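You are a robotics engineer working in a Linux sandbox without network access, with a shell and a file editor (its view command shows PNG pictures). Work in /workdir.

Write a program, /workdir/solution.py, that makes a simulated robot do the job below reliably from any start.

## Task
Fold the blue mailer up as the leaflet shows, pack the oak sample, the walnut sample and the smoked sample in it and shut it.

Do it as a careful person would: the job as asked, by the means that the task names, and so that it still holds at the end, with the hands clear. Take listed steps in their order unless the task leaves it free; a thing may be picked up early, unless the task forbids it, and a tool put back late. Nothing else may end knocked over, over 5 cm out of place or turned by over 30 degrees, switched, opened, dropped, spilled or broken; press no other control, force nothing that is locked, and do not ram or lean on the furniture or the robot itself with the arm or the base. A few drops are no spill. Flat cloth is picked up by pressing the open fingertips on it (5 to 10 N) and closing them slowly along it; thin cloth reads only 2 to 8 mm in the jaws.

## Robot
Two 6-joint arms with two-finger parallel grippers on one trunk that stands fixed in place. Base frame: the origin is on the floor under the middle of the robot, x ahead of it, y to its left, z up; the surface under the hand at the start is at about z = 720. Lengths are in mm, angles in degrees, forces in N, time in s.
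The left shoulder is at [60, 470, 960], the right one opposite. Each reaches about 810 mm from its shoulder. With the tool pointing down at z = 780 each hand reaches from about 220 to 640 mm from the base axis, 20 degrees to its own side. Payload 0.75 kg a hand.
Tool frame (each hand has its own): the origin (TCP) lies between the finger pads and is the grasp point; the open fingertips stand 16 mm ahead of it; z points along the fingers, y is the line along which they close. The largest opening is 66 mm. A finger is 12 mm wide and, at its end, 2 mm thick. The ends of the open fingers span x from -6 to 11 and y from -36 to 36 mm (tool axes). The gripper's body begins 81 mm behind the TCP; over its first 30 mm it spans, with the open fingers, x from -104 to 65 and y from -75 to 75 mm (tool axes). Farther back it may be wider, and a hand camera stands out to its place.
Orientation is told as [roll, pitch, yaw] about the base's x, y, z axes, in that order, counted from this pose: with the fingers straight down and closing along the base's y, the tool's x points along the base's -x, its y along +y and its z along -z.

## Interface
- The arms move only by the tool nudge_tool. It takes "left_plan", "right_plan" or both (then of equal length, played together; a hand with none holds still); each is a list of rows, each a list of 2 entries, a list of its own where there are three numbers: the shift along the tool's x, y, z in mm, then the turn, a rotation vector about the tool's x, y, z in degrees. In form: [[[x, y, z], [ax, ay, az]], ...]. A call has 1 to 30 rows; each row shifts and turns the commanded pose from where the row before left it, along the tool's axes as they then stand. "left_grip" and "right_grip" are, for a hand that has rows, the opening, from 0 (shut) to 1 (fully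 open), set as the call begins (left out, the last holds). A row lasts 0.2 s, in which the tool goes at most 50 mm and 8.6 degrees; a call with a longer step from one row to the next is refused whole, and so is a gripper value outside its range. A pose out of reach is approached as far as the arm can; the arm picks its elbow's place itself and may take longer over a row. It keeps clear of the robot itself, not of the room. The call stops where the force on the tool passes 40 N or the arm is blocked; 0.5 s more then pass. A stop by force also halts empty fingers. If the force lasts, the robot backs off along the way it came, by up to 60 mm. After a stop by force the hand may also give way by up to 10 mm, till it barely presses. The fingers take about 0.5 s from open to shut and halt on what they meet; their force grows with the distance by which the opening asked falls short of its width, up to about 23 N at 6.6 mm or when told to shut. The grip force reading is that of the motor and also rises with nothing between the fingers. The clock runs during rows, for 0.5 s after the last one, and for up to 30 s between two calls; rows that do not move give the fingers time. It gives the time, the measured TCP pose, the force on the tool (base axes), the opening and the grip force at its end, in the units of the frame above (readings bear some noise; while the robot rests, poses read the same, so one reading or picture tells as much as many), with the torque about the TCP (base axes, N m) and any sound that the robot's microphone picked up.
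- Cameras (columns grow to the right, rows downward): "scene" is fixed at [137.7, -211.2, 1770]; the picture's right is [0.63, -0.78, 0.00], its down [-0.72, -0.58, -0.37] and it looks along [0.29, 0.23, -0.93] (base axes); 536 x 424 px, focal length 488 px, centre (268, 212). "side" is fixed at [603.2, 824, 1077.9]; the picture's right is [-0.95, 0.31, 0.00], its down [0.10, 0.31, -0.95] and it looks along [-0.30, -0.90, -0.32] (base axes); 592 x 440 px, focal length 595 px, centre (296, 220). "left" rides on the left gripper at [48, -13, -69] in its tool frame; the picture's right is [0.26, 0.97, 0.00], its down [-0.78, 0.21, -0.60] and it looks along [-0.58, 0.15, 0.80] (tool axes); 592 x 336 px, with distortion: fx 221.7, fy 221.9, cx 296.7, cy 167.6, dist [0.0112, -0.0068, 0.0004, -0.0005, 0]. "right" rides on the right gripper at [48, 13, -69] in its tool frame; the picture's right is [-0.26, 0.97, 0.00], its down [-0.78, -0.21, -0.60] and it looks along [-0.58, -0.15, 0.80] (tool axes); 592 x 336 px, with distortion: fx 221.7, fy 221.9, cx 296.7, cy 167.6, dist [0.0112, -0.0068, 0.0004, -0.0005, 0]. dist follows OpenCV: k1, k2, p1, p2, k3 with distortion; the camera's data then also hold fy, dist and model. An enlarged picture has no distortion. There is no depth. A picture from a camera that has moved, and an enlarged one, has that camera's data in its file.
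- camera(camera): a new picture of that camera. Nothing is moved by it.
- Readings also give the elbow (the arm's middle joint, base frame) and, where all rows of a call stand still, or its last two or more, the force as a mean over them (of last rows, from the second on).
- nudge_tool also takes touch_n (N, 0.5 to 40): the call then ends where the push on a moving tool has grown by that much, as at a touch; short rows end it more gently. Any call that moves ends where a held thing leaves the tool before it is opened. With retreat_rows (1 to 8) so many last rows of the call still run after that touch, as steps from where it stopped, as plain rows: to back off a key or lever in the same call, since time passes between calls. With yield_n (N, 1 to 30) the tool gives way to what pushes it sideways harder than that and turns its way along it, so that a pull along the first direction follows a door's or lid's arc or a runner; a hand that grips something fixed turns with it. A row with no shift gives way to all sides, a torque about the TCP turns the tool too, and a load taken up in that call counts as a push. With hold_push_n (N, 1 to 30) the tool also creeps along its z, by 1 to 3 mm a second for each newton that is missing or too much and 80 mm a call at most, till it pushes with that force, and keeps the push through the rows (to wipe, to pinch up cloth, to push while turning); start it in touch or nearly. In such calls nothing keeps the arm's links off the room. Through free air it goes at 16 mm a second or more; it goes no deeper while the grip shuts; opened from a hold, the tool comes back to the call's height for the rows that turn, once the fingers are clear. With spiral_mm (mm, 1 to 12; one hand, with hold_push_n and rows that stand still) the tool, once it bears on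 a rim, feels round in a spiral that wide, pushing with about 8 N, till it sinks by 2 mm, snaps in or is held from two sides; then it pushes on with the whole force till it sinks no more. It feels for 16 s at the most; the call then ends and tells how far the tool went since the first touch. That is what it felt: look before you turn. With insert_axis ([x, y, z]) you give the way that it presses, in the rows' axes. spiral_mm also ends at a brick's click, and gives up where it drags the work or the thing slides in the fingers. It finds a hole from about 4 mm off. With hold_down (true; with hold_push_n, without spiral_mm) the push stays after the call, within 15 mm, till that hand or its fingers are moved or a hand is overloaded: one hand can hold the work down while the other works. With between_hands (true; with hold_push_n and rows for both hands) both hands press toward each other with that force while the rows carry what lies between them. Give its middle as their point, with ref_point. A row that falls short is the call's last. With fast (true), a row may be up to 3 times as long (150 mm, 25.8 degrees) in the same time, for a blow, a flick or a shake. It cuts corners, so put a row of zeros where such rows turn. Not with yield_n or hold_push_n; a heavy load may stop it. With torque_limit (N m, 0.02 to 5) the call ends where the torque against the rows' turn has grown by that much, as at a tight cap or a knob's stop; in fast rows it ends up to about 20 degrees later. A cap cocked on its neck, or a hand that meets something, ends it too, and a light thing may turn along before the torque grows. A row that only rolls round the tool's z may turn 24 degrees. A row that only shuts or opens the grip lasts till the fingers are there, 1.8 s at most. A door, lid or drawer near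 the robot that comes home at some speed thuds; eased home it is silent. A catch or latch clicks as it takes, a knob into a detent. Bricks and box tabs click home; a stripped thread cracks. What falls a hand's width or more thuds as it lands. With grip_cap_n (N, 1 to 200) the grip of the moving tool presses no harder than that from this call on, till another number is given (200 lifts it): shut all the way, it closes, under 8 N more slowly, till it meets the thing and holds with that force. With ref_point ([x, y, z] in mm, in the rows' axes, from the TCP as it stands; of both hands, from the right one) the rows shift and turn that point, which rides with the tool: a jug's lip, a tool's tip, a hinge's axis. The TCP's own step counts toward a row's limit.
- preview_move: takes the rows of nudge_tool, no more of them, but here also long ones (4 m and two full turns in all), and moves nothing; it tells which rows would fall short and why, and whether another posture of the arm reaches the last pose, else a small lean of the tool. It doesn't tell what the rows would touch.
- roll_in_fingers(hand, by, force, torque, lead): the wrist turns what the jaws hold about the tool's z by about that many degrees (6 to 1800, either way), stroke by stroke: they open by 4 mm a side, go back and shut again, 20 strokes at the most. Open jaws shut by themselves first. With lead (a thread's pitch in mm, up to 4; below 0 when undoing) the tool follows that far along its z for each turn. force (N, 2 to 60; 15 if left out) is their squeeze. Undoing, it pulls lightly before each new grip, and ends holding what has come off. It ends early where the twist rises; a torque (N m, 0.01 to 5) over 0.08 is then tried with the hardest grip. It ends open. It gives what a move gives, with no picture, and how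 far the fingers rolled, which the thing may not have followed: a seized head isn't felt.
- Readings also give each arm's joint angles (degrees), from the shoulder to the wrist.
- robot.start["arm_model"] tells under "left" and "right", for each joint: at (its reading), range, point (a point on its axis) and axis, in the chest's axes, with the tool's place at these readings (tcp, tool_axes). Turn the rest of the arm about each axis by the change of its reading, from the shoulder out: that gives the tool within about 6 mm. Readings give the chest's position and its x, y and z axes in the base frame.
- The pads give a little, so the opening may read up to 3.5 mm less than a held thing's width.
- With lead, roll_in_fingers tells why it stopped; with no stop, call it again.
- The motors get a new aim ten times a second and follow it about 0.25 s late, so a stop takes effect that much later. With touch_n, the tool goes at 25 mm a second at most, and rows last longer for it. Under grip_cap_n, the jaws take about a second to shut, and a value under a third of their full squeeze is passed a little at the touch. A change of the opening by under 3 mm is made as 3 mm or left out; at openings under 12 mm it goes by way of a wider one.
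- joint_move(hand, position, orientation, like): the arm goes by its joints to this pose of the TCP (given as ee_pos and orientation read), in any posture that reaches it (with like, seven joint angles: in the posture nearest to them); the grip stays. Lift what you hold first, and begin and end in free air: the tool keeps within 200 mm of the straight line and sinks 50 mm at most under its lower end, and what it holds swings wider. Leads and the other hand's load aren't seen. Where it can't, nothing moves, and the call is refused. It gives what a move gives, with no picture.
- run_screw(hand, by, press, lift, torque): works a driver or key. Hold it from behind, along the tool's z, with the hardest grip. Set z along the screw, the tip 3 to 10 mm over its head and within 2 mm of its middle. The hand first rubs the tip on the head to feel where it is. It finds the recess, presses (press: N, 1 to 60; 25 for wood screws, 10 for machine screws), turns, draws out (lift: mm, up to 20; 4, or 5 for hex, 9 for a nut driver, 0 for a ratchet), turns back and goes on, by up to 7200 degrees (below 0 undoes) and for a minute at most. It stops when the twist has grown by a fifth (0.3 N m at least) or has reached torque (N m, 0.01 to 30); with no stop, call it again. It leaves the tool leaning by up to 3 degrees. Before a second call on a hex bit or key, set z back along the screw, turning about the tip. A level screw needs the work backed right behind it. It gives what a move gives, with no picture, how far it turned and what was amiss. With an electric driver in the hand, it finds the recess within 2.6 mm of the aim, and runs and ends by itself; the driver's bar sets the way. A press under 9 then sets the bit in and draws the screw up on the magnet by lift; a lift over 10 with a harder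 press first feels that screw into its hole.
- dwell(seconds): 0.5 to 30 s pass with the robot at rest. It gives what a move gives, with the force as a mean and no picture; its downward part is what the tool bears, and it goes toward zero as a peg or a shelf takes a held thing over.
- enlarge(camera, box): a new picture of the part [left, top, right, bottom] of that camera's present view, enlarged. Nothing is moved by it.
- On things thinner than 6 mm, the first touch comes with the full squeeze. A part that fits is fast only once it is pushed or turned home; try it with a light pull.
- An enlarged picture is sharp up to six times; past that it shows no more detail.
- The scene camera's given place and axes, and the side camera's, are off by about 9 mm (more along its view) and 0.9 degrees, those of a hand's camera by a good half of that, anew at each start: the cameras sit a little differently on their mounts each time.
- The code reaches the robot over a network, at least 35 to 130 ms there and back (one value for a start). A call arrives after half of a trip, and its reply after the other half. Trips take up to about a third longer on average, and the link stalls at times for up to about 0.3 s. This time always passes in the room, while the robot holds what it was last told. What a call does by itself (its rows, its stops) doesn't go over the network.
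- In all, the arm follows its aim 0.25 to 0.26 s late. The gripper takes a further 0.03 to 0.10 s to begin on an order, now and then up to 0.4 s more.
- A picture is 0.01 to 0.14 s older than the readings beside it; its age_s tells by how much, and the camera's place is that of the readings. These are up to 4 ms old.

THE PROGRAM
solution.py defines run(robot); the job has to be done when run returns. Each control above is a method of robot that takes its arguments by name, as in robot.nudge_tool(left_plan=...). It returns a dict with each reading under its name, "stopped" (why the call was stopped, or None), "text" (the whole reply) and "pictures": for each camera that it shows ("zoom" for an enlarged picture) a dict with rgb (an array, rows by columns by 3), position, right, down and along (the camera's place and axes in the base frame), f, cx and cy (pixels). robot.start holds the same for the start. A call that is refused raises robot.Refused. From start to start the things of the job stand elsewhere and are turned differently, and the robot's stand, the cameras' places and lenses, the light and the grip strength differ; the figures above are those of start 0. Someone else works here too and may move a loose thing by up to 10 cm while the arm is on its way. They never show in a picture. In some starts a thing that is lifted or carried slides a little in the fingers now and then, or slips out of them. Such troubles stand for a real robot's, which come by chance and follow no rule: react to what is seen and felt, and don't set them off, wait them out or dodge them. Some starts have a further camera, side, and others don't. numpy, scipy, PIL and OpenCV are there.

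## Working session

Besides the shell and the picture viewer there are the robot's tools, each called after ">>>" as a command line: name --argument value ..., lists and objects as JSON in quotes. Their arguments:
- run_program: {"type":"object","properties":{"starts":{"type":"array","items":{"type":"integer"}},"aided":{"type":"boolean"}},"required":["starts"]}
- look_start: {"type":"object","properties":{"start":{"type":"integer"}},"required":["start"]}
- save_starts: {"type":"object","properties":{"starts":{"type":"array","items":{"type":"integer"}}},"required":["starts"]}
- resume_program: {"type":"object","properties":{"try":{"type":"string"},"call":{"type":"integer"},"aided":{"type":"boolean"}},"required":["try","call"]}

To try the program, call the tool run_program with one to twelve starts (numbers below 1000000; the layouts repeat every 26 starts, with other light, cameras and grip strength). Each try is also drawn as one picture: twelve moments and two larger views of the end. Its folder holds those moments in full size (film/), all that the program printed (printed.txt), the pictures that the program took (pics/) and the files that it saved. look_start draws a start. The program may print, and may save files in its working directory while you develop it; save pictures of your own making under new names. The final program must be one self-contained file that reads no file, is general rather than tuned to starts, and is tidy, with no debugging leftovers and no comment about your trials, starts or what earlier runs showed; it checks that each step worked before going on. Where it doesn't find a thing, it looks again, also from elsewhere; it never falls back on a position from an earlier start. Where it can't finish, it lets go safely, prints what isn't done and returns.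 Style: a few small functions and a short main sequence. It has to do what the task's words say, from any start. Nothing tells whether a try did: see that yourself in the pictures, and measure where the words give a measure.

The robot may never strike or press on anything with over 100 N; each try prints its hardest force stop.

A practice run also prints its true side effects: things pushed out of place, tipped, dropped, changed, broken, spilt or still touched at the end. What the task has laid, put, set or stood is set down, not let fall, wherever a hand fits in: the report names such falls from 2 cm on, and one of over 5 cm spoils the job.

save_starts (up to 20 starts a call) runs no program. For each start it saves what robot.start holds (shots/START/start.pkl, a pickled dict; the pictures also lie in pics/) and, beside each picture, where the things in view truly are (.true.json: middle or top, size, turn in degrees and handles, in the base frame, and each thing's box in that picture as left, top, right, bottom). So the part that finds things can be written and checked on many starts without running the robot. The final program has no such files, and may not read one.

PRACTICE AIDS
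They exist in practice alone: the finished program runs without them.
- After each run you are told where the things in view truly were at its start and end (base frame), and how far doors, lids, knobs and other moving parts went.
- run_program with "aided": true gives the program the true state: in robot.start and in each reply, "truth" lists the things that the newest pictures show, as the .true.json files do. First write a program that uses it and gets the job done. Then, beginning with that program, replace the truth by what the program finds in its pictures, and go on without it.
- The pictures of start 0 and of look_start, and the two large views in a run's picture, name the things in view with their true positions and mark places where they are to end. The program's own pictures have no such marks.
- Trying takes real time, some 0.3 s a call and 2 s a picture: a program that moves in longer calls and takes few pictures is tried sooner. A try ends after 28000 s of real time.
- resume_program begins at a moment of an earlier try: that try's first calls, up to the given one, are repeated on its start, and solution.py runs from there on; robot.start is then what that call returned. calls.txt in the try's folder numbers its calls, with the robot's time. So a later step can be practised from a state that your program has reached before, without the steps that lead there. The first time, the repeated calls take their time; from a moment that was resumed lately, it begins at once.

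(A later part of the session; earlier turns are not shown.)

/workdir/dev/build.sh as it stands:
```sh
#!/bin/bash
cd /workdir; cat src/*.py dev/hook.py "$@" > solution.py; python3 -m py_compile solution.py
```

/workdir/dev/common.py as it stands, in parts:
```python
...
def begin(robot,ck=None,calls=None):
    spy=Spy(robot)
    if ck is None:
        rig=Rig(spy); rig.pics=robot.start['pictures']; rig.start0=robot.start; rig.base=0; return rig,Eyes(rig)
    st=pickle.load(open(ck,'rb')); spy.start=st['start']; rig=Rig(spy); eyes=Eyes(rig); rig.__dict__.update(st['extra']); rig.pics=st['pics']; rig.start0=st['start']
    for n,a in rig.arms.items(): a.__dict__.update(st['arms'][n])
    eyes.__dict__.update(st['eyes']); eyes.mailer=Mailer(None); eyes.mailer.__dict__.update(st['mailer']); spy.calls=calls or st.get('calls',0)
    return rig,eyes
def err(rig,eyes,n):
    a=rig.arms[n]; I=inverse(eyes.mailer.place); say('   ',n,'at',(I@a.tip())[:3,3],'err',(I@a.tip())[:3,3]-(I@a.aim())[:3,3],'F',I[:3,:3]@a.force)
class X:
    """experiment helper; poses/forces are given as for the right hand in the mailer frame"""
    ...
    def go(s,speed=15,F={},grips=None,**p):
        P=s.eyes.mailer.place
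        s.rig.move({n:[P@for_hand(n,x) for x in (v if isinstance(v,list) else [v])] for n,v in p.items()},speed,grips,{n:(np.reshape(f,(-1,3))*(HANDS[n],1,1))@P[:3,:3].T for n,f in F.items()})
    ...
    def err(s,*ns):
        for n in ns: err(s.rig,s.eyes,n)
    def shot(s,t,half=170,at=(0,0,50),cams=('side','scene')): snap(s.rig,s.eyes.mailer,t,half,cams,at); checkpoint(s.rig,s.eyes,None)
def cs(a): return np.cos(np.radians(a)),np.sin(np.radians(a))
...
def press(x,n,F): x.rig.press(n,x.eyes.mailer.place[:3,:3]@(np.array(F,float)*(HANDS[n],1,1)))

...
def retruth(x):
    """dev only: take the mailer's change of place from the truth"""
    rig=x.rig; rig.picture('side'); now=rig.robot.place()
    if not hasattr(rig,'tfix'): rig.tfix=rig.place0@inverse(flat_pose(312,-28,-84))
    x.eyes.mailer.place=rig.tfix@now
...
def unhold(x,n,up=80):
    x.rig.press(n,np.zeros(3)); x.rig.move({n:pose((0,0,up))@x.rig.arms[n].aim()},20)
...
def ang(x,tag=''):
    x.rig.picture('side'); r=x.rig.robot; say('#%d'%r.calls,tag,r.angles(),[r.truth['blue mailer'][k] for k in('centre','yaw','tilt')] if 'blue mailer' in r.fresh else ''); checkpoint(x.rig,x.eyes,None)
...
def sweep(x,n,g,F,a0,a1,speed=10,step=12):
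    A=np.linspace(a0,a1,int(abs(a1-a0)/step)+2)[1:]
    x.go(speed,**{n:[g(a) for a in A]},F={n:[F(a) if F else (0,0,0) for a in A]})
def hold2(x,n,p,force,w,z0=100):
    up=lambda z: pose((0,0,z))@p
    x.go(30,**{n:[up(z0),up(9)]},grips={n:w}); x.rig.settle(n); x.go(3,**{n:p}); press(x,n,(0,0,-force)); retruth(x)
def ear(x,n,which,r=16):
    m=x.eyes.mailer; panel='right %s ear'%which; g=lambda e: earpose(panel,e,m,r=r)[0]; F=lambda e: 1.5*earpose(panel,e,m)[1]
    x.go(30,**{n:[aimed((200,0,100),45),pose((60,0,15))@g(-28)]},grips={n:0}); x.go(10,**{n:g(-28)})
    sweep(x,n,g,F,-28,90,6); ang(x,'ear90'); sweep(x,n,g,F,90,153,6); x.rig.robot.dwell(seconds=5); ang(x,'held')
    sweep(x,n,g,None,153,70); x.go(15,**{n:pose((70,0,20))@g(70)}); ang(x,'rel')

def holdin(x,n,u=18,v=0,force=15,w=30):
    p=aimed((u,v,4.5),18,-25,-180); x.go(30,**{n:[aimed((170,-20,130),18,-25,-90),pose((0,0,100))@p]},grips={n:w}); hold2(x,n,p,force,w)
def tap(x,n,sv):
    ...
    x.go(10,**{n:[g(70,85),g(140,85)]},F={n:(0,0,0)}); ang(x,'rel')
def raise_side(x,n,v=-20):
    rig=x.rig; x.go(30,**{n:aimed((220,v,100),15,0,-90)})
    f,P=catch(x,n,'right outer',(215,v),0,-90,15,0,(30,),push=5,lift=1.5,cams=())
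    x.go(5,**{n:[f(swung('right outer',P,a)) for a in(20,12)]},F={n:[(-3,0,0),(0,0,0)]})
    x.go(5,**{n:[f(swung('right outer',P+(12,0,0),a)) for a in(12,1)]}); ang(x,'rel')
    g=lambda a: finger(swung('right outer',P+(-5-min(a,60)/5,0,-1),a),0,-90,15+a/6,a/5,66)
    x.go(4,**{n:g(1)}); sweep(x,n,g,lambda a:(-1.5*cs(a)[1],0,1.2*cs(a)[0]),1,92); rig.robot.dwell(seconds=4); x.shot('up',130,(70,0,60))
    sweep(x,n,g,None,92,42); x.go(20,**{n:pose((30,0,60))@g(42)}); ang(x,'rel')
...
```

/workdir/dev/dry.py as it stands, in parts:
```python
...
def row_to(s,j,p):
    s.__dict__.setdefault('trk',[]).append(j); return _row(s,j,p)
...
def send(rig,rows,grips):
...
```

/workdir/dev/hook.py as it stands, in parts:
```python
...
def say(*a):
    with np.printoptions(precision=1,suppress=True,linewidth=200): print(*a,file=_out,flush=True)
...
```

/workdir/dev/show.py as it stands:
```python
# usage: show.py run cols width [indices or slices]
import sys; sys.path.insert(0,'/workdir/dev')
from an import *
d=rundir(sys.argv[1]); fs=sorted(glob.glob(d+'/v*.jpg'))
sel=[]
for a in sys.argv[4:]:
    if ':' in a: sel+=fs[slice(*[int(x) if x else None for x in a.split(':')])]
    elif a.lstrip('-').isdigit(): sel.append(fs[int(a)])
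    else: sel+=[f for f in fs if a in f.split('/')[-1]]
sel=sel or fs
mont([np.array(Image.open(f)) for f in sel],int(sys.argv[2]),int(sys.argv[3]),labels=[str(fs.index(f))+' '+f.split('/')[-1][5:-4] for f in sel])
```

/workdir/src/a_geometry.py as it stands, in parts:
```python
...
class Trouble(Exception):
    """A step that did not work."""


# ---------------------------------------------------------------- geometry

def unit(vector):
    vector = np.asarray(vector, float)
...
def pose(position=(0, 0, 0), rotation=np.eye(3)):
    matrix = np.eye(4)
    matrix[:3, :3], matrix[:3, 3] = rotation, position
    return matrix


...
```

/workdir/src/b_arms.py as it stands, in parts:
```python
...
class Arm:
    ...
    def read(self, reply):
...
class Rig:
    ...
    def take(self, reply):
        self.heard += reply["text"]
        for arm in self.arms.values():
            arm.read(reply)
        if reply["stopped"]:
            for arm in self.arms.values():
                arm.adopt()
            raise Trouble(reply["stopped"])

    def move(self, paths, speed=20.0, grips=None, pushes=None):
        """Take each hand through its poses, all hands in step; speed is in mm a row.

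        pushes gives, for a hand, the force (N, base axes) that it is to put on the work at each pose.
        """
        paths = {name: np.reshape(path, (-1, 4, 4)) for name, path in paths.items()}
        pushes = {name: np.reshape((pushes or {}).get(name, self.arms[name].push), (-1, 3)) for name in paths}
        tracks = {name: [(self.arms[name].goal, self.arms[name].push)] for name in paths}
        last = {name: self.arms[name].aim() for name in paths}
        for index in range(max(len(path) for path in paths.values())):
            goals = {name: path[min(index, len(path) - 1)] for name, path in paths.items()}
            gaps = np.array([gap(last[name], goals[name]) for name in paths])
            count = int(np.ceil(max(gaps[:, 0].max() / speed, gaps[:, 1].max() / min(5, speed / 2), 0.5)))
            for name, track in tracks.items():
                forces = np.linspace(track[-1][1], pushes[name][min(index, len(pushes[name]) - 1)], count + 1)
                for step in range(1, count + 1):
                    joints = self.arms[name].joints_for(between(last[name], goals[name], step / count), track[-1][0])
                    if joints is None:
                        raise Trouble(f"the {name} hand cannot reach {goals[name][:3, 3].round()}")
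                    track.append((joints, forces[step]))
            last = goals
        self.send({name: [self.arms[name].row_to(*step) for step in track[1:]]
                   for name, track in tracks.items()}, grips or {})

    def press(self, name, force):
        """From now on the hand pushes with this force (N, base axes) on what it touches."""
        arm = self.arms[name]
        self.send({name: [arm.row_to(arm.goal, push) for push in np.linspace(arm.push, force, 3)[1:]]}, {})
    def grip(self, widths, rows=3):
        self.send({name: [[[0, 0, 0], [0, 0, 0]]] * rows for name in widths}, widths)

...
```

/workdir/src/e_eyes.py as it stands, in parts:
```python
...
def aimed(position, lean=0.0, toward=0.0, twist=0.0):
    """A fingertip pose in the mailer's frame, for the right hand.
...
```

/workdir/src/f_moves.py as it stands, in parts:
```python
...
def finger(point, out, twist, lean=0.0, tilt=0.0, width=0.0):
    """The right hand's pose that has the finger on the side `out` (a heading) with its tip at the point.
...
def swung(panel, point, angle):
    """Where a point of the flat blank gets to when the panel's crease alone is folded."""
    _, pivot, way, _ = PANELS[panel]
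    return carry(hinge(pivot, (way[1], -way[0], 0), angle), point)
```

```bash
cd /workdir; cat runs/027_start25/log.txt | cut -c1-220; python3 dev/show.py 027 4 450
```

```text
#174 ear90 bw=74.2 fw=77.8 lfe=-0.7 rfe=94.2 rlw=8.5 [[386.0, -9.0, 721.0], -85.0, 0]
#177 held bw=74.1 fw=71.2 lfe=-0.7 lid=1.2 rfe=155.0 [[386.0, -9.0, 721.0], -85.0, 0]
#180 rel bw=74.1 fw=71.2 lfe=-0.7 lid=1.2 rfe=90.6 [[386.0, -9.0, 721.0], -85.0, 0]
#184 ear90 bw=74.3 fw=71.2 lfe=-0.7 rbe=93.7 rfe=90.6 rlw=8.5 [[386.0, -9.0, 721.0], -85.0, 0]
#187 held bw=66.2 fw=71.2 lfe=-0.7 lid=0.5 rbe=150.3 rfe=90.6 rlw=8.5 [[386.0, -9.0, 721.0], -85.0, 0]
#190 rel bw=66.2 fw=71.2 lfe=-0.7 rbe=87.6 rfe=90.6 rlw=8.5 [[386.0, -9.0, 721.0], -85.0, 0]
#193 tapped bw=78.9 fw=71.2 lfe=-0.7 lid=-3.2 rbe=87.6 rfe=90.6 rlw=25.5 [[388.0, -8.0, 721.0], -84.0, 0]
#195 rel bw=68.0 fw=71.2 lfe=-0.7 rbe=87.6 rfe=90.6 rlw=16.0 [[388.0, -8.0, 721.0], -84.0, 0]
#198 tapped bw=68.0 fw=90.7 lfe=-0.7 lid=-1.6 rbe=87.6 rfe=90.6 [[388.0, -8.0, 721.0], -84.0, 0]
#200 rel bw=68.0 fw=78.6 lfe=-0.7 rbe=87.6 rfe=90.6 [[388.0, -8.0, 721.0], -84.0, 0]
landed [2.9 2.1 0.8]
butted [-0.4  3.1  1.1] -0.37812518814919827
    left at [-18.8   0.    6.3] err [-0.8  0.   1.8] F [-0.6  1.6 24.9]
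    right at [182.8 -16.6  10.1] err [-0.3  3.4  1.3] F [13.5 -6.5  3.2]
    right at [151.8 -24.9  76.6] err [-14.9  -4.9   4.2] F [ 1.4 -0.1 -5.7]
#210 lift30 bw=68.0 fw=78.6 lfe=-0.7 rbe=87.6 rfe=90.6 riw=-0.6 rwt=2.5 box [[388.0, -8.0, 721.0], -84.0, 0]
#213 rel bw=68.0 fw=78.6 lfe=-0.7 rbe=87.6 rfe=90.6 riw=-0.6 rwt=2.5 [[388.0, -8.0, 721.0], -84.0, 0]
#218 up bw=68.0 fw=78.6 lfe=-0.7 rbe=87.6 rfe=90.5 riw=7.1 rlw=15.9 row=85.4 rwt=11.7 box [[388.0, -8.0, 721.0], -84.0, 0]
#221 rel bw=68.0 fw=78.6 lfe=-0.7 lid=-1.6 rbe=87.5 rfe=90.5 riw=2.6 rwt=6.3 [[388.0, -8.0, 721.0], -84.0, 0]
#226 p45 bw=68.0 fw=78.2 lfe=-0.7 rbe=101.9 rfe=115.1 riw=13.8 rlw=15.9 row=94.6 rwt=25.2 box [[388.0, -8.0, 721.0], -84.0, 0]
#229 p100 bw=67.8 fw=78.2 lfe=-0.7 rbe=102.4 rfe=105.2 riw=34.3 rlw=15.9 row=93.2 rwt=65.9 box [[388.0, -8.0, 721.0], -84.0, 0]
#234 free bw=67.7 fw=78.0 rbe=102.4 rfe=103.2 riw=33.1 rlw=15.9 row=92.8 rwt=67.6 box [[388.0, -7.0, 721.0], -84.0, 0]
#237 p120 bw=67.1 fw=78.0 rbe=96.4 rfe=96.4 riw=67.7 rlw=15.9 row=90.9 rwt=66.5 box [[388.0, -8.0, 721.0], -84.0, 0]
    right at [70.5 -3.9 25.9] err [-1.5 -1.5 -2.2] F [-0.9 -0.7  4.6]
#240 w38 bw=66.9 fw=78.0 rbe=88.8 rfe=89.0 riw=83.4 rlw=15.9 row=88.2 rwt=65.4 box [[390.0, -6.0, 721.0], -84.0, 0]
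    right at [74.1 -3.  21.8] err [-3.9 -0.6 -0.2] F [-3.3  0.8  4.8]
#243 w26 bw=66.8 fw=78.0 rbe=89.2 rfe=89.2 riw=100.1 rlw=15.9 row=89.1 rwt=61.6 box [[391.0, -5.0, 721.0], -84.0, 0]
   #244 stopped in row 2 (right hand): the held thing left the tool; the commanded pose is now the measured one
TROUBLE stopped in row 2 (right hand): the held thing left the tool; the commanded pose is now the measured one
```

View /workdir/dev/a.png

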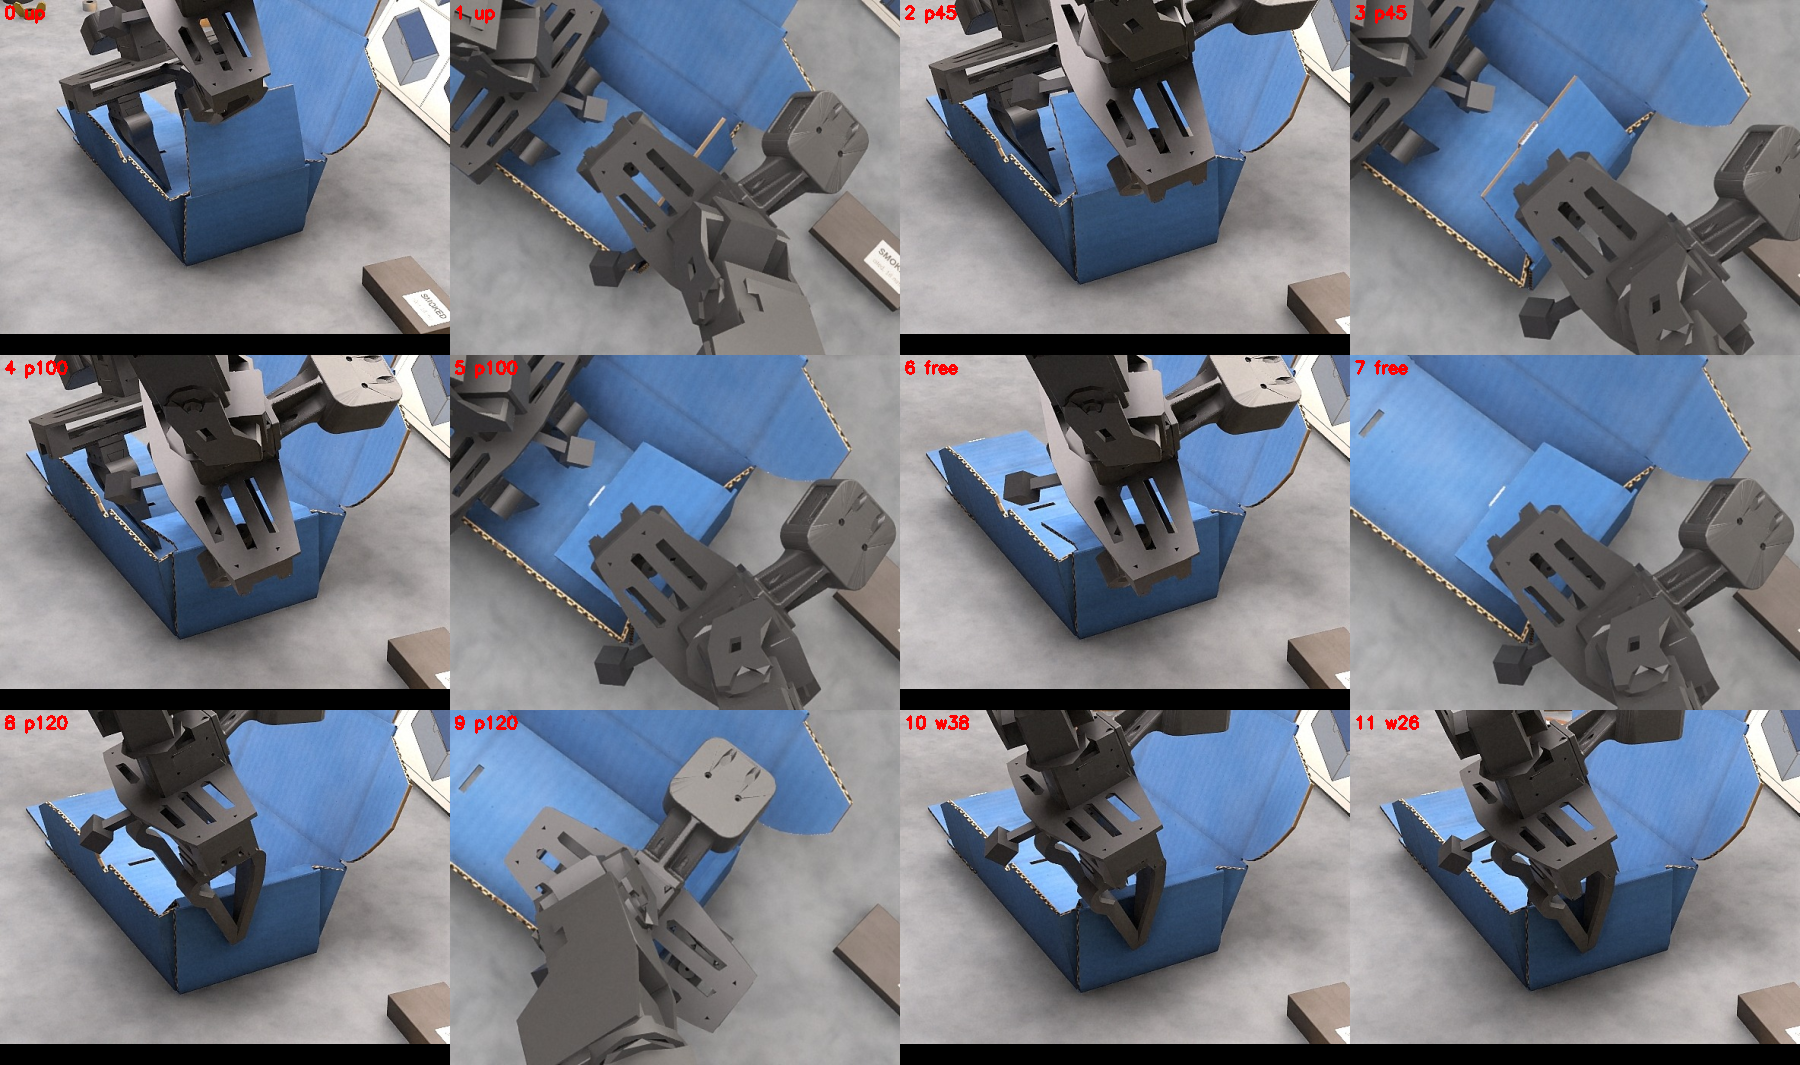

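```bash
cd /workdir
python3 - <<'EOF'
s=open('/workdir/src/b_arms.py').read()
s=s.replace("""        self.send({name: [self.arms[name].row_to(*step) for step in track[1:]]
                   for name, track in tracks.items()}, grips or {})
""","""        try:
            self.send({name: [self.arms[name].row_to(*step) for step in track[1:]]
                       for name, track in tracks.items()}, grips or {})
        except Slip:
            self.move(last, speed, grips, {name: track[-1][1] for name, track in tracks.items()})
""").replace("""            raise Trouble(reply["stopped"])""","""            raise (Slip if "left the tool" in reply["stopped"] else Trouble)(reply["stopped"])""")
open('/workdir/src/b_arms.py','w').write(s)
s=open('/workdir/src/a_geometry.py').read()
s=s.replace('''    """A step that did not work."""
''','''    """A step that did not work."""


class Slip(Trouble):
    """The robot stopped because what lay between its fingers gave way."""
''')
open('/workdir/src/a_geometry.py','w').write(s)
s=open('/workdir/dev/common.py').read()
s=s.replace("pose((60,0,15))@g(-28)]},grips={n:0}); x.go(10,**{n:g(-28)})\n    sweep(x,n,g,F,-28,90,6); ang(x,'ear90'); sweep(x,n,g,F,90,153,6);","pose((60,0,15))@g(-50)]},grips={n:0}); x.go(10,**{n:g(-50)})\n    sweep(x,n,g,F,-50,153,6);")
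s=s.replace("def holdin(x,n,u=18,v=0,force=15,w=30)","def holdin(x,n,u=18,v=-8,force=15,w=0)").replace("p=aimed((u,v,4.5),18,-25,-180)","p=aimed((u,v,4.5),18,-30,-180)").replace("def raise_side(x,n,v=-20)","def raise_side(x,n,v=-17)")
open('/workdir/dev/common.py','w').write(s)
EOF
cat > dev/e16.py <<'EOF'
@safe
def run(robot):
    rig,eyes=begin(robot,'/workdir/runs/026_start25/ck_a.pkl',140); x=X(rig,eyes)
    P=np.array((25,-112.8,0.3)); g=lambda a: finger(swung('front',P+(0,14,-1),a),-90,0,10,15,40)
    x.go(20,right=[pose((0,0,40))@g(60),g(60)],grips={'right':40})
    F=lambda a:(0,3*cs(a)[1],3*cs(a)[0]-np.interp(a,(130,152),(0,10)))
    sweep(x,'right',g,F,60,152); x.err('right'); ang(x,'at'); rig.robot.dwell(seconds=6); x.err('right'); ang(x,'held')
    sweep(x,'right',g,None,152,66); x.go(20,right=pose((30,0,70))@g(66)); ang(x,'rel'); retruth(x)
    g=lambda a,u=100,r=126,lean=10: finger(swung('back',(u,51.5+r,-1),a),90,0,lean,np.interp(u,(70,100),(10,25)),0)
    x.go(30,right=[aimed((200,0,130),25),pose((70,0,0))@g(30,r=130)],grips={'right':0}); x.go(10,right=g(30,r=130)); x.shot('under',cams=('side',))
    F=lambda a:(0,-1.5*cs(a)[1],1.5*cs(a)[0])
    sweep(x,'right',g,F,30,132,15); x.shot('132',cams=('side',))
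    x.go(8,right=[g(132,70,110,20),g(132,62,48,25)],F={'right':[F(132),np.array(F(132))*2]}); x.shot('slid',cams=('side',))
    sweep(x,'right',lambda a:g(a,62,48,25),lambda a:(0,-3*cs(a)[1],3*cs(a)[0]-np.interp(a,(130,152),(0,10))),132,152,4); x.err('right'); ang(x,'at'); rig.robot.dwell(seconds=6); x.err('right'); x.shot('held',cams=('side',))
    x.go(8,right=[g(132,62,48,25),g(130,70,110,20),g(130)],F={'right':(0,0,0)})
    sweep(x,'right',g,None,130,70,10); x.go(20,right=pose((80,0,0))@g(70)); x.shot('rel'); retruth(x)
    eyes.mailer.folds.update(front=86,back=84)
    ear(x,'right','front'); ear(x,'right','back')
    unhold(x,'left',60); hold2(x,'right',aimed((170,0,5),30),14,60)
    ear(x,'left','front'); ear(x,'left','back'); x.shot('ears',120,(0,0,40))
EOF
dev/build.sh dev/common.py dev/e16.py; time python3 dev/dry.py
```

```text
L821[x.go(30,right=[aimed((200,0,130),25),pose((70] the right hand cannot reach [ 572. -154.  787.]
TROUBLE the right hand cannot reach [ 572. -154.  787.]
dry done
real	0m0.739s
user	0m0.780s
sys	0m0.048s
```

```bash
cd /workdir; cat > dev/e17.py <<'EOF'
@safe
def run(robot):
    rig,eyes=begin(robot,'/workdir/runs/027_start25/ck_243.pkl'); x=X(rig,eyes); n='right'; v=-8; retruth(x)
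    g=lambda u,z,lean,w: finger((u,v,z),180,-90,-lean,20,w)
    x.go(4,right=g(77,18,0,14),F={n:(0,0,0)},grips={n:14}); rig.grip({n:14},3); ang(x,'w14')
    rig.grip({n:0},5); say('width',rig.arms[n].width); ang(x,'shut')
    for f in (8,16,22):
        press(x,n,(0,0,-f)); rig.robot.dwell(seconds=1); x.err(n); ang(x,'down%d'%f)
    press(x,n,(0,0,0)); rig.grip({n:13},4); ang(x,'13')
    # left hand pushes the left wing
    b=lambda a: finger(swung('back',(95,178,-1),a),90,0,10,25,50)
    x.go(30,left=[aimed((220,60,150),25),pose((70,0,0))@b(55)],grips={'left':50}); x.go(10,left=b(55))
    for a0,a1 in((55,80),(80,88),(88,96)):
        sweep(x,'left',b,lambda a:(0,-1,0),a0,a1,6); x.shot('b%d'%a1,130,(70,0,60),('side',))
    rig.grip({n:0},5); say('width',rig.arms[n].width); ang(x,'shut')
    for f in (8,16):
        press(x,n,(0,0,-f)); rig.robot.dwell(seconds=1); x.err(n); ang(x,'down%d'%f)
    press(x,n,(0,0,0)); sweep(x,'left',b,None,96,65,6); ang(x,'off')
    rig.grip({n:40},4); x.shot('open',110,(70,0,60))
EOF
dev/build.sh dev/common.py dev/e17.py; time python3 dev/dry.py
```

```text
dry done
real	0m0.873s
user	0m1.006s
sys	0m0.044s
```

>>> resume_program --try "027_start25" --call 243 --aided true

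```text
start 25: the program ran to its end; ended at 398 s after 44 calls; force stops 0; side effects: post box right inner is still touched; picture: runs/028_start25/film.png
truly, at the start (base frame, mm): blue mailer middle [312.0, -28.0, 721.0], turned -84.0 degrees; oak sample middle [549.0, 376.0, 728.0], turned 162.0 degrees; blue mailer inside top [316.0, -27.0, 723.0], turned -84.0 degrees; walnut sample middle [514.0, 273.0, 728.0], turned 127.0 degrees; smoked sample middle [447.0, -216.0, 728.0], turned -90.0 degrees; blue mailer right outer wall middle [324.0, -146.0, 721.0], turned to -0.0 degrees (shut 90.0, open 0.0); blue mailer back wall middle [393.0, -19.0, 721.0], turned to -0.0 degrees (shut 90.0, open 0.0); blue mailer right back ear middle [403.0, -126.0, 721.0], turned to 0.0 degrees (shut 90.0, open 0.0); blue mailer right wall top middle [327.0, -180.0, 721.0], turned to -0.0 degrees (shut 90.0, open 0.0); blue mailer front wall middle [230.0, -36.0, 721.0], turned to 0.0 degrees (shut 90.0, open 0.0); blue mailer right front ear middle [242.0, -143.0, 721.0], turned to -0.0 degrees (shut 90.0, open 0.0); blue mailer right inner wall middle [330.0, -212.0, 721.0], turned to -0.0 degrees (shut 90.0, open 0.0); blue mailer lid middle [473.0, -11.0, 721.0], turned to -0.0 degrees (shut 90.0, open 0.0); blue mailer right lid wing middle [483.0, -110.0, 721.0], turned to 0.0 degrees (shut 90.0, open 0.0); blue mailer left inner wall middle [293.0, 157.0, 721.0], turned to -0.0 degrees (shut 90.0, open 0.0); blue mailer left back ear middle [381.0, 87.0, 721.0], turned to 0.0 degrees (shut 90.0, open 0.0)
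truly, at the end (base frame, mm): blue mailer middle [395.0, -9.0, 721.0], turned -82.0 degrees; oak sample middle [549.0, 376.0, 728.0], turned 162.0 degrees; blue mailer inside top [399.0, -9.0, 723.0], turned -82.0 degrees; walnut sample middle [514.0, 273.0, 728.0], turned 127.0 degrees; smoked sample middle [478.0, -214.0, 728.0], turned -91.0 degrees; blue mailer right inner wall middle [405.0, -79.0, 762.0], turned to 105.4 degrees (shut 90.0, open 0.0); blue mailer right outer wall middle [407.0, -97.0, 752.0], turned to 88.6 degrees (shut 90.0, open 0.0); blue mailer right front ear middle [372.0, -98.0, 754.0], turned to 89.1 degrees (shut 90.0, open 0.0); blue mailer left lid wing middle [472.0, 102.0, 825.0], turned to 1.3 degrees (shut 90.0, open 0.0); blue mailer right wall top middle [407.0, -96.0, 785.0], turned to 46.2 degrees (shut 90.0, open 0.0); blue mailer right back ear middle [450.0, -88.0, 757.0], turned to 88.8 degrees (shut 90.0, open 0.0); blue mailer front wall middle [339.0, -17.0, 751.0], turned to 79.1 degrees (shut 90.0, open 0.0); blue mailer lid middle [486.0, 3.0, 825.0], turned to 8.4 degrees (shut 90.0, open 0.0); blue mailer tuck flap middle [507.0, 6.0, 898.0], turned to -0.2 degrees (shut 90.0, open 0.0); blue mailer back wall middle [459.0, 0.0, 749.0], turned to 65.2 degrees (shut 90.0, open 0.0); blue mailer left back ear middle [444.0, 106.0, 748.0], turned to -0.0 degrees (shut 90.0, open 0.0)
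truly, parts that move: blue mailer right outer wall turns from 90 (shut) to 0 (open) degrees: -0 at the start, -0 to 94.6 on the way, 88.6 at the end; blue mailer back wall turns from 90 (shut) to 0 (open) degrees: -0 at the start, -0 to 78.9 on the way, 65.2 at the end; blue mailer right back ear turns from 90 (shut) to 0 (open) degrees: 0 at the start, 0 to 150.3 on the way, 88.8 at the end; blue mailer right wall top turns from 90 (shut) to 0 (open) degrees: -0 at the start, -0 to 67.6 on the way, 46.2 at the end; blue mailer front wall turns from 90 (shut) to 0 (open) degrees: 0 at the start, 0 to 90.7 on the way, 79.1 at the end; blue mailer right front ear turns from 90 (shut) to 0 (open) degrees: -0 at the start, -0.7 to 155 on the way, 89.1 at the end; blue mailer right inner wall turns from 90 (shut) to 0 (open) degrees: -0 at the start, -0.7 to 122.1 on the way, 105.4 at the end; blue mailer lid turns from 90 (shut) to 0 (open) degrees: -0 at the start, -3.2 to 24.2 on the way, 8.4 at the end
```

```bash
cd /workdir; cat runs/028_start25/log.txt | cut -c1-220; python3 dev/show.py 028 3 500
```

```text
   #245 stopped in row 2 (right hand): the held thing left the tool; the commanded pose is now the measured one
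#248 w14 bw=66.4 fw=78.3 lfe=-0.7 rbe=89.6 rfe=89.4 riw=114.2 rlw=15.9 row=89.8 rwt=56.7 [[398.0, -5.0, 722.0], -83.0, 0]
width 8.0
#250 shut bw=66.2 fw=78.5 lfe=-0.7 rbe=89.9 rfe=89.8 riw=121.9 rlw=15.9 row=90.4 rwt=57.6 [[399.0, -3.0, 722.0], -84.0, 0]
    right at [83.8 -2.3 21.2] err [-0.2  0.   1.1] F [-5.9  8.6  4.8]
#253 down8 bw=66.0 fw=78.6 lfe=-0.7 rbe=89.9 rfe=89.8 riw=121.7 rlw=15.9 row=90.4 rwt=57.7 [[398.0, -3.0, 722.0], -84.0, 0]
    right at [83.8 -2.5 21.4] err [-0.2 -0.1  1.3] F [-4.3  6.7 16.9]
#256 down16 bw=65.8 fw=78.7 lfe=-0.7 rbe=89.9 rfe=89.8 riw=121.6 rlw=15.9 row=90.4 rwt=57.9 [[398.0, -3.0, 723.0], -84.0, 1]
    right at [84.1 -2.6 21.4] err [ 0.1 -0.2  1.3] F [-1.8  4.4 22.7]
#259 down22 bw=65.6 fw=78.8 lfe=-0.7 rbe=89.9 rfe=89.8 riw=121.3 rlw=15.9 row=90.4 rwt=58.2 [[398.0, -3.0, 723.0], -84.0, 1]
#262 13 bw=65.4 fw=78.9 lfe=-0.7 liw=0.3 rbe=89.9 rfe=89.8 riw=120.6 rlw=15.9 row=90.3 rwt=51.6 [[399.0, -6.0, 722.0], -84.0, 0]
   #263 stopped in row 3 (right hand): the held thing left the tool; the commanded pose is now the measured one
   #264 stopped in row 2 (right hand): the held thing left the tool; the commanded pose is now the measured one
#269 b80 bw=65.3 fw=78.9 llw=1.3 lid=6.7 rbe=89.9 rfe=89.9 riw=121.5 row=90.4 rwt=52.5 box [[388.0, -3.0, 728.0], -77.0, 4]
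#271 b88 bw=65.3 fw=79.0 llw=1.3 lid=11.2 rbe=90.0 rfe=89.9 riw=121.8 row=90.4 rwt=53.4 box [[385.0, -2.0, 728.0], -75.0, 4]
#273 b96 bw=65.3 fw=79.0 llw=1.3 lid=14.9 rbe=90.0 rfe=89.9 riw=121.7 row=90.4 rwt=54.4 box [[379.0, -1.0, 727.0], -72.0, 3]
width 10.5
#275 shut bw=65.3 fw=79.0 llw=1.3 lid=16.2 rbe=89.9 rfe=89.8 riw=121.7 row=90.4 rwt=57.7 [[381.0, -1.0, 726.0], -73.0, 4]
    right at [81.  -3.6 24.3] err [-3.3 -2.   1.3] F [ 0.8 -2.4 11.6]
#278 down8 fw=79.1 llw=1.3 lid=18.2 rbe=89.9 rfe=89.8 riw=121.6 rlw=15.8 row=90.4 rwt=57.9 [[380.0, -2.0, 726.0], -73.0, 4]
    right at [81.7 -4.3 23. ] err [-2.5 -2.6  0.1] F [ 0.3  0.3 21.9]
#281 down16 fw=79.1 llw=1.3 lid=23.4 rbe=89.9 rfe=89.8 riw=121.5 rlw=15.8 row=90.4 rwt=58.0 [[380.0, -2.0, 725.0], -74.0, 2]
#284 off bw=65.2 fw=79.2 llw=1.3 lid=9.6 rbe=89.9 rfe=89.8 riw=122.1 row=90.4 rwt=57.3 [[395.0, -1.0, 724.0], -83.0, 3]
#287 open bw=65.2 fw=79.1 llw=1.3 lid=8.4 rbe=88.8 rfe=89.1 riw=105.4 row=88.6 rwt=46.2 box [[395.0, -9.0, 721.0], -82.0, 0]
```

View /workdir/dev/a.png

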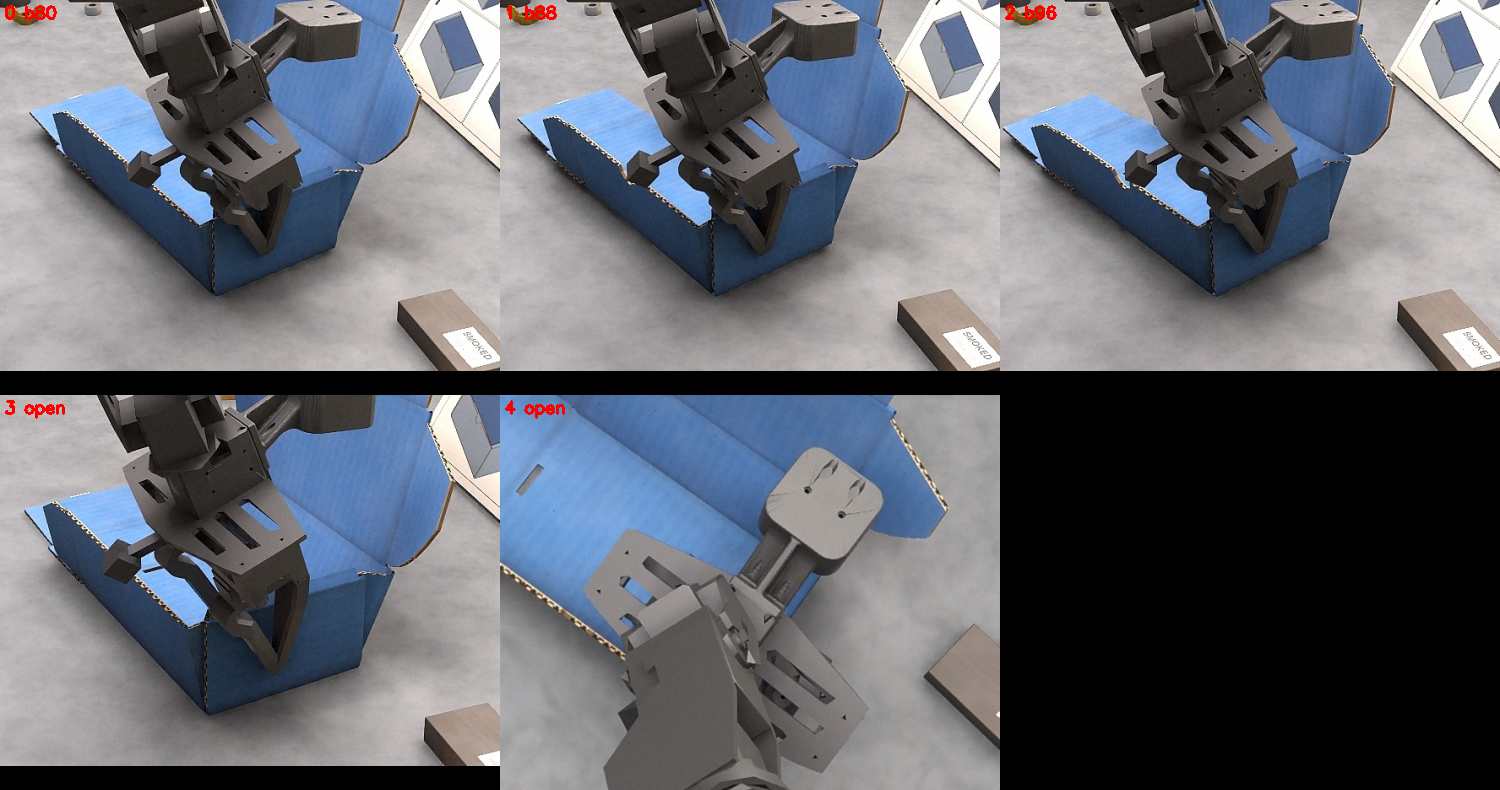

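```bash
cd /workdir
python3 - <<'EOF'
s=open('/workdir/dev/e16.py').read()
a=s.index("    g=lambda a,u=100"); b=s.index("    F=lambda a:(0,-1.5")
s=s[:a]+'''    g=lambda a: finger(swung('back',(95,180,-1),a),90,0,10,25,50)
    x.go(30,right=[aimed((200,0,130),25),pose((70,0,0))@g(38)],grips={'right':50}); x.go(10,right=g(38))
    sweep(x,'right',g,lambda a:(0,-1.5*cs(a)[1],1.5*cs(a)[0]),38,130,15); rig.robot.dwell(seconds=3)
    sweep(x,'right',g,None,130,58,15); x.go(20,right=pose((70,0,0))@g(58)); ang(x,'rel')
    g=lambda a,u=95,r=128,lean=10: finger(swung('back',(u,51.5+r,-1),a),90,0,lean,np.interp(u,(70,95),(10,25)),0)
    x.go(15,right=[pose((70,0,0))@g(55),g(55)],grips={'right':0}); x.shot('under',cams=('side',))
'''+s[b:].replace("F,30,132,15","F,55,132,15")
open('/workdir/dev/e16.py','w').write(s)
EOF
dev/build.sh dev/common.py dev/e16.py; time python3 dev/dry.py
```

```text
L835[ear(x,'left','front'); ear(x,'left','back'); ] beam 10 leftrail
L835[ear(x,'left','front'); ear(x,'left','back'); ] beam 11 leftrail
dry done
real	0m1.700s
user	0m1.802s
sys	0m0.068s
```

>>> resume_program --try "026_start25" --call 140 --aided true

```text
start 25: the program ran to its end; ended at 184 s after 2 calls; force stops 1, the hardest at 40 N; side effects: post box front is still touched; post box left inner is still touched; picture: runs/029_start25/film.png
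truly, at the start (base frame, mm): blue mailer middle [312.0, -28.0, 721.0], turned -84.0 degrees; oak sample middle [549.0, 376.0, 728.0], turned 162.0 degrees; blue mailer inside top [316.0, -27.0, 723.0], turned -84.0 degrees; walnut sample middle [514.0, 273.0, 728.0], turned 127.0 degrees; smoked sample middle [447.0, -216.0, 728.0], turned -90.0 degrees; blue mailer right outer wall middle [324.0, -146.0, 721.0], turned to -0.0 degrees (shut 90.0, open 0.0); blue mailer back wall middle [393.0, -19.0, 721.0], turned to -0.0 degrees (shut 90.0, open 0.0); blue mailer right back ear middle [403.0, -126.0, 721.0], turned to 0.0 degrees (shut 90.0, open 0.0); blue mailer right wall top middle [327.0, -180.0, 721.0], turned to -0.0 degrees (shut 90.0, open 0.0); blue mailer front wall middle [230.0, -36.0, 721.0], turned to 0.0 degrees (shut 90.0, open 0.0); blue mailer right front ear middle [242.0, -143.0, 721.0], turned to -0.0 degrees (shut 90.0, open 0.0); blue mailer right inner wall middle [330.0, -212.0, 721.0], turned to -0.0 degrees (shut 90.0, open 0.0); blue mailer lid middle [473.0, -11.0, 721.0], turned to -0.0 degrees (shut 90.0, open 0.0); blue mailer right lid wing middle [483.0, -110.0, 721.0], turned to 0.0 degrees (shut 90.0, open 0.0); blue mailer left inner wall middle [293.0, 157.0, 721.0], turned to -0.0 degrees (shut 90.0, open 0.0); blue mailer left back ear middle [381.0, 87.0, 721.0], turned to 0.0 degrees (shut 90.0, open 0.0)
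truly, at the end (base frame, mm): blue mailer middle [386.0, -8.0, 721.0], turned -85.0 degrees; oak sample middle [549.0, 376.0, 728.0], turned 162.0 degrees; blue mailer inside top [390.0, -8.0, 723.0], turned -85.0 degrees; walnut sample middle [514.0, 273.0, 728.0], turned 127.0 degrees; smoked sample middle [470.0, -215.0, 728.0], turned -90.0 degrees; blue mailer left inner wall middle [371.0, 177.0, 721.0], turned to 0.5 degrees (shut 90.0, open 0.0); blue mailer left wall top middle [374.0, 144.0, 722.0], turned to -0.5 degrees (shut 90.0, open 0.0); blue mailer front wall middle [358.0, -11.0, 741.0], turned to 140.7 degrees (shut 90.0, open 0.0); blue mailer left outer wall middle [376.0, 110.0, 722.0], turned to 0.0 degrees (shut 90.0, open 0.0); blue mailer back wall middle [462.0, -2.0, 741.0], turned to 38.8 degrees (shut 90.0, open 0.0); blue mailer left front ear middle [347.0, 96.0, 742.0], turned to -7.8 degrees (shut 90.0, open 0.0); blue mailer right front ear middle [365.0, -118.0, 742.0], turned to -7.8 degrees (shut 90.0, open 0.0); blue mailer left back ear middle [451.0, 105.0, 740.0], turned to 0.0 degrees (shut 90.0, open 0.0); blue mailer right outer wall middle [396.0, -127.0, 722.0], turned to 0.1 degrees (shut 90.0, open 0.0); blue mailer right back ear middle [469.0, -109.0, 740.0], turned to 0.0 degrees (shut 90.0, open 0.0); blue mailer right wall top middle [399.0, -161.0, 722.0], turned to 0.2 degrees (shut 90.0, open 0.0)
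truly, parts that move: blue mailer right outer wall turns from 90 (shut) to 0 (open) degrees: -0 at the start, -0 to 0.2 on the way, 0.1 at the end; blue mailer back wall turns from 90 (shut) to 0 (open) degrees: -0 at the start, -0 to 82.9 on the way, 38.8 at the end; blue mailer right back ear turns from 90 (shut) to 0 (open) degrees: 0 at the start, 0 to 0 on the way, 0 at the end; blue mailer right wall top turns from 90 (shut) to 0 (open) degrees: -0 at the start, -0 to 0.2 on the way, 0.2 at the end; blue mailer front wall turns from 90 (shut) to 0 (open) degrees: 0 at the start, 0 to 140.7 on the way, 140.7 at the end; blue mailer right front ear turns from 90 (shut) to 0 (open) degrees: -0 at the start, -7.8 to -0 on the way, -7.8 at the end; blue mailer right inner wall turns from 90 (shut) to 0 (open) degrees: -0 at the start, -0 to -0 on the way, 0 at the end; blue mailer lid turns from 90 (shut) to 0 (open) degrees: -0 at the start, -0.5 to 8.6 on the way, -0.2 at the end
TROUBLE stopped in row 8 (right hand): the force on the tool passed its limit at 40 N (the readings are from
```

```bash
cd /workdir; cat runs/029_start25/log.txt | cut -c1-220; python3 dev/show.py 029 4 450
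```

```text
   #142 stops so far: 1, the hardest at 40 N stopped in row 8 (right hand): the force on the tool passed its limit at 40 N (the readings are from after the stop); the commanded pose is now the measured one
TROUBLE stopped in row 8 (right hand): the force on the tool passed its limit at 40 N (the readings are from after the stop); the commanded pose is now the measured oneTraceback (most recent call last):
  File "/workdir/dev/show.py", line 11, in <module>
    mont([np.array(Image.open(f)) for f in sel],int(sys.argv[2]),int(sys.argv[3]),labels=[str(fs.index(f))+' '+f.split('/')[-1][5:-4] for f in sel])
    ~~~~^^^^^^^^^^^^^^^^^^^^^^^^^^^^^^^^^^^^^^^^^^^^^^^^^^^^^^^^^^^^^^^^^^^^^^^^^^^^^^^^^^^^^^^^^^^^^^^^^^^^^^^^^^^^^^^^^^^^^^^^^^^^^^^^^^^^^^^^^^^^
  File "/workdir/dev/an.py", line 13, in mont
    w=w or ims[0].shape[1]; h=max(int(i.shape[0]*w/i.shape[1]) for i in ims); T=[]
                              ~~~^^^^^^^^^^^^^^^^^^^^^^^^^^^^^^^^^^^^^^^^^^^
ValueError: max() iterable argument is empty
```

View /workdir/dev/a.png

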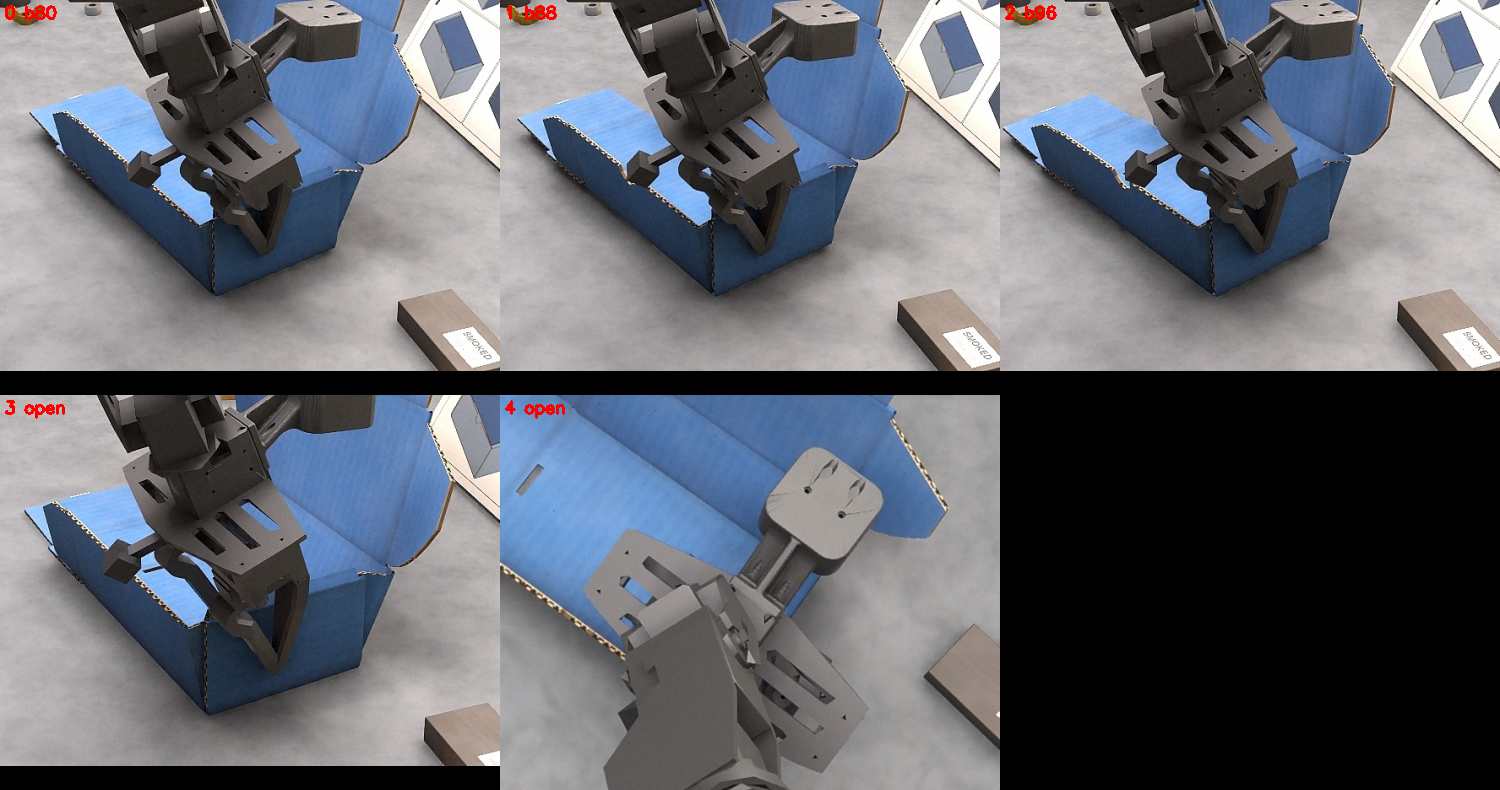

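```bash
cd /workdir; python3 - <<'EOF'
s=open('/workdir/dev/e16.py').read()
s=s.replace("sweep(x,'right',g,F,60,152); x.err('right'); ang(x,'at');","sweep(x,'right',g,F,60,128); ang(x,'at')\n    for a in(134,140,146,152): sweep(x,'right',g,F,a-6,a,0.6); x.err('right'); ang(x,'at')\n   ")
s=s.replace("(0,10))),132,152,4)","(0,10))),132,152,0.6)").replace("(0,10))","(0,6))")
open('/workdir/dev/e16.py','w').write(s)
EOF
sed -i 's/^sel=sel or fs/sel=sel or fs\nif not sel: sys.exit("no pictures")/' dev/show.py
dev/build.sh dev/common.py dev/e16.py; python3 dev/dry.py
```

```text
L837[ear(x,'left','front'); ear(x,'left','back'); ] beam 10 leftrail
L837[ear(x,'left','front'); ear(x,'left','back'); ] beam 11 leftrail
dry done
```

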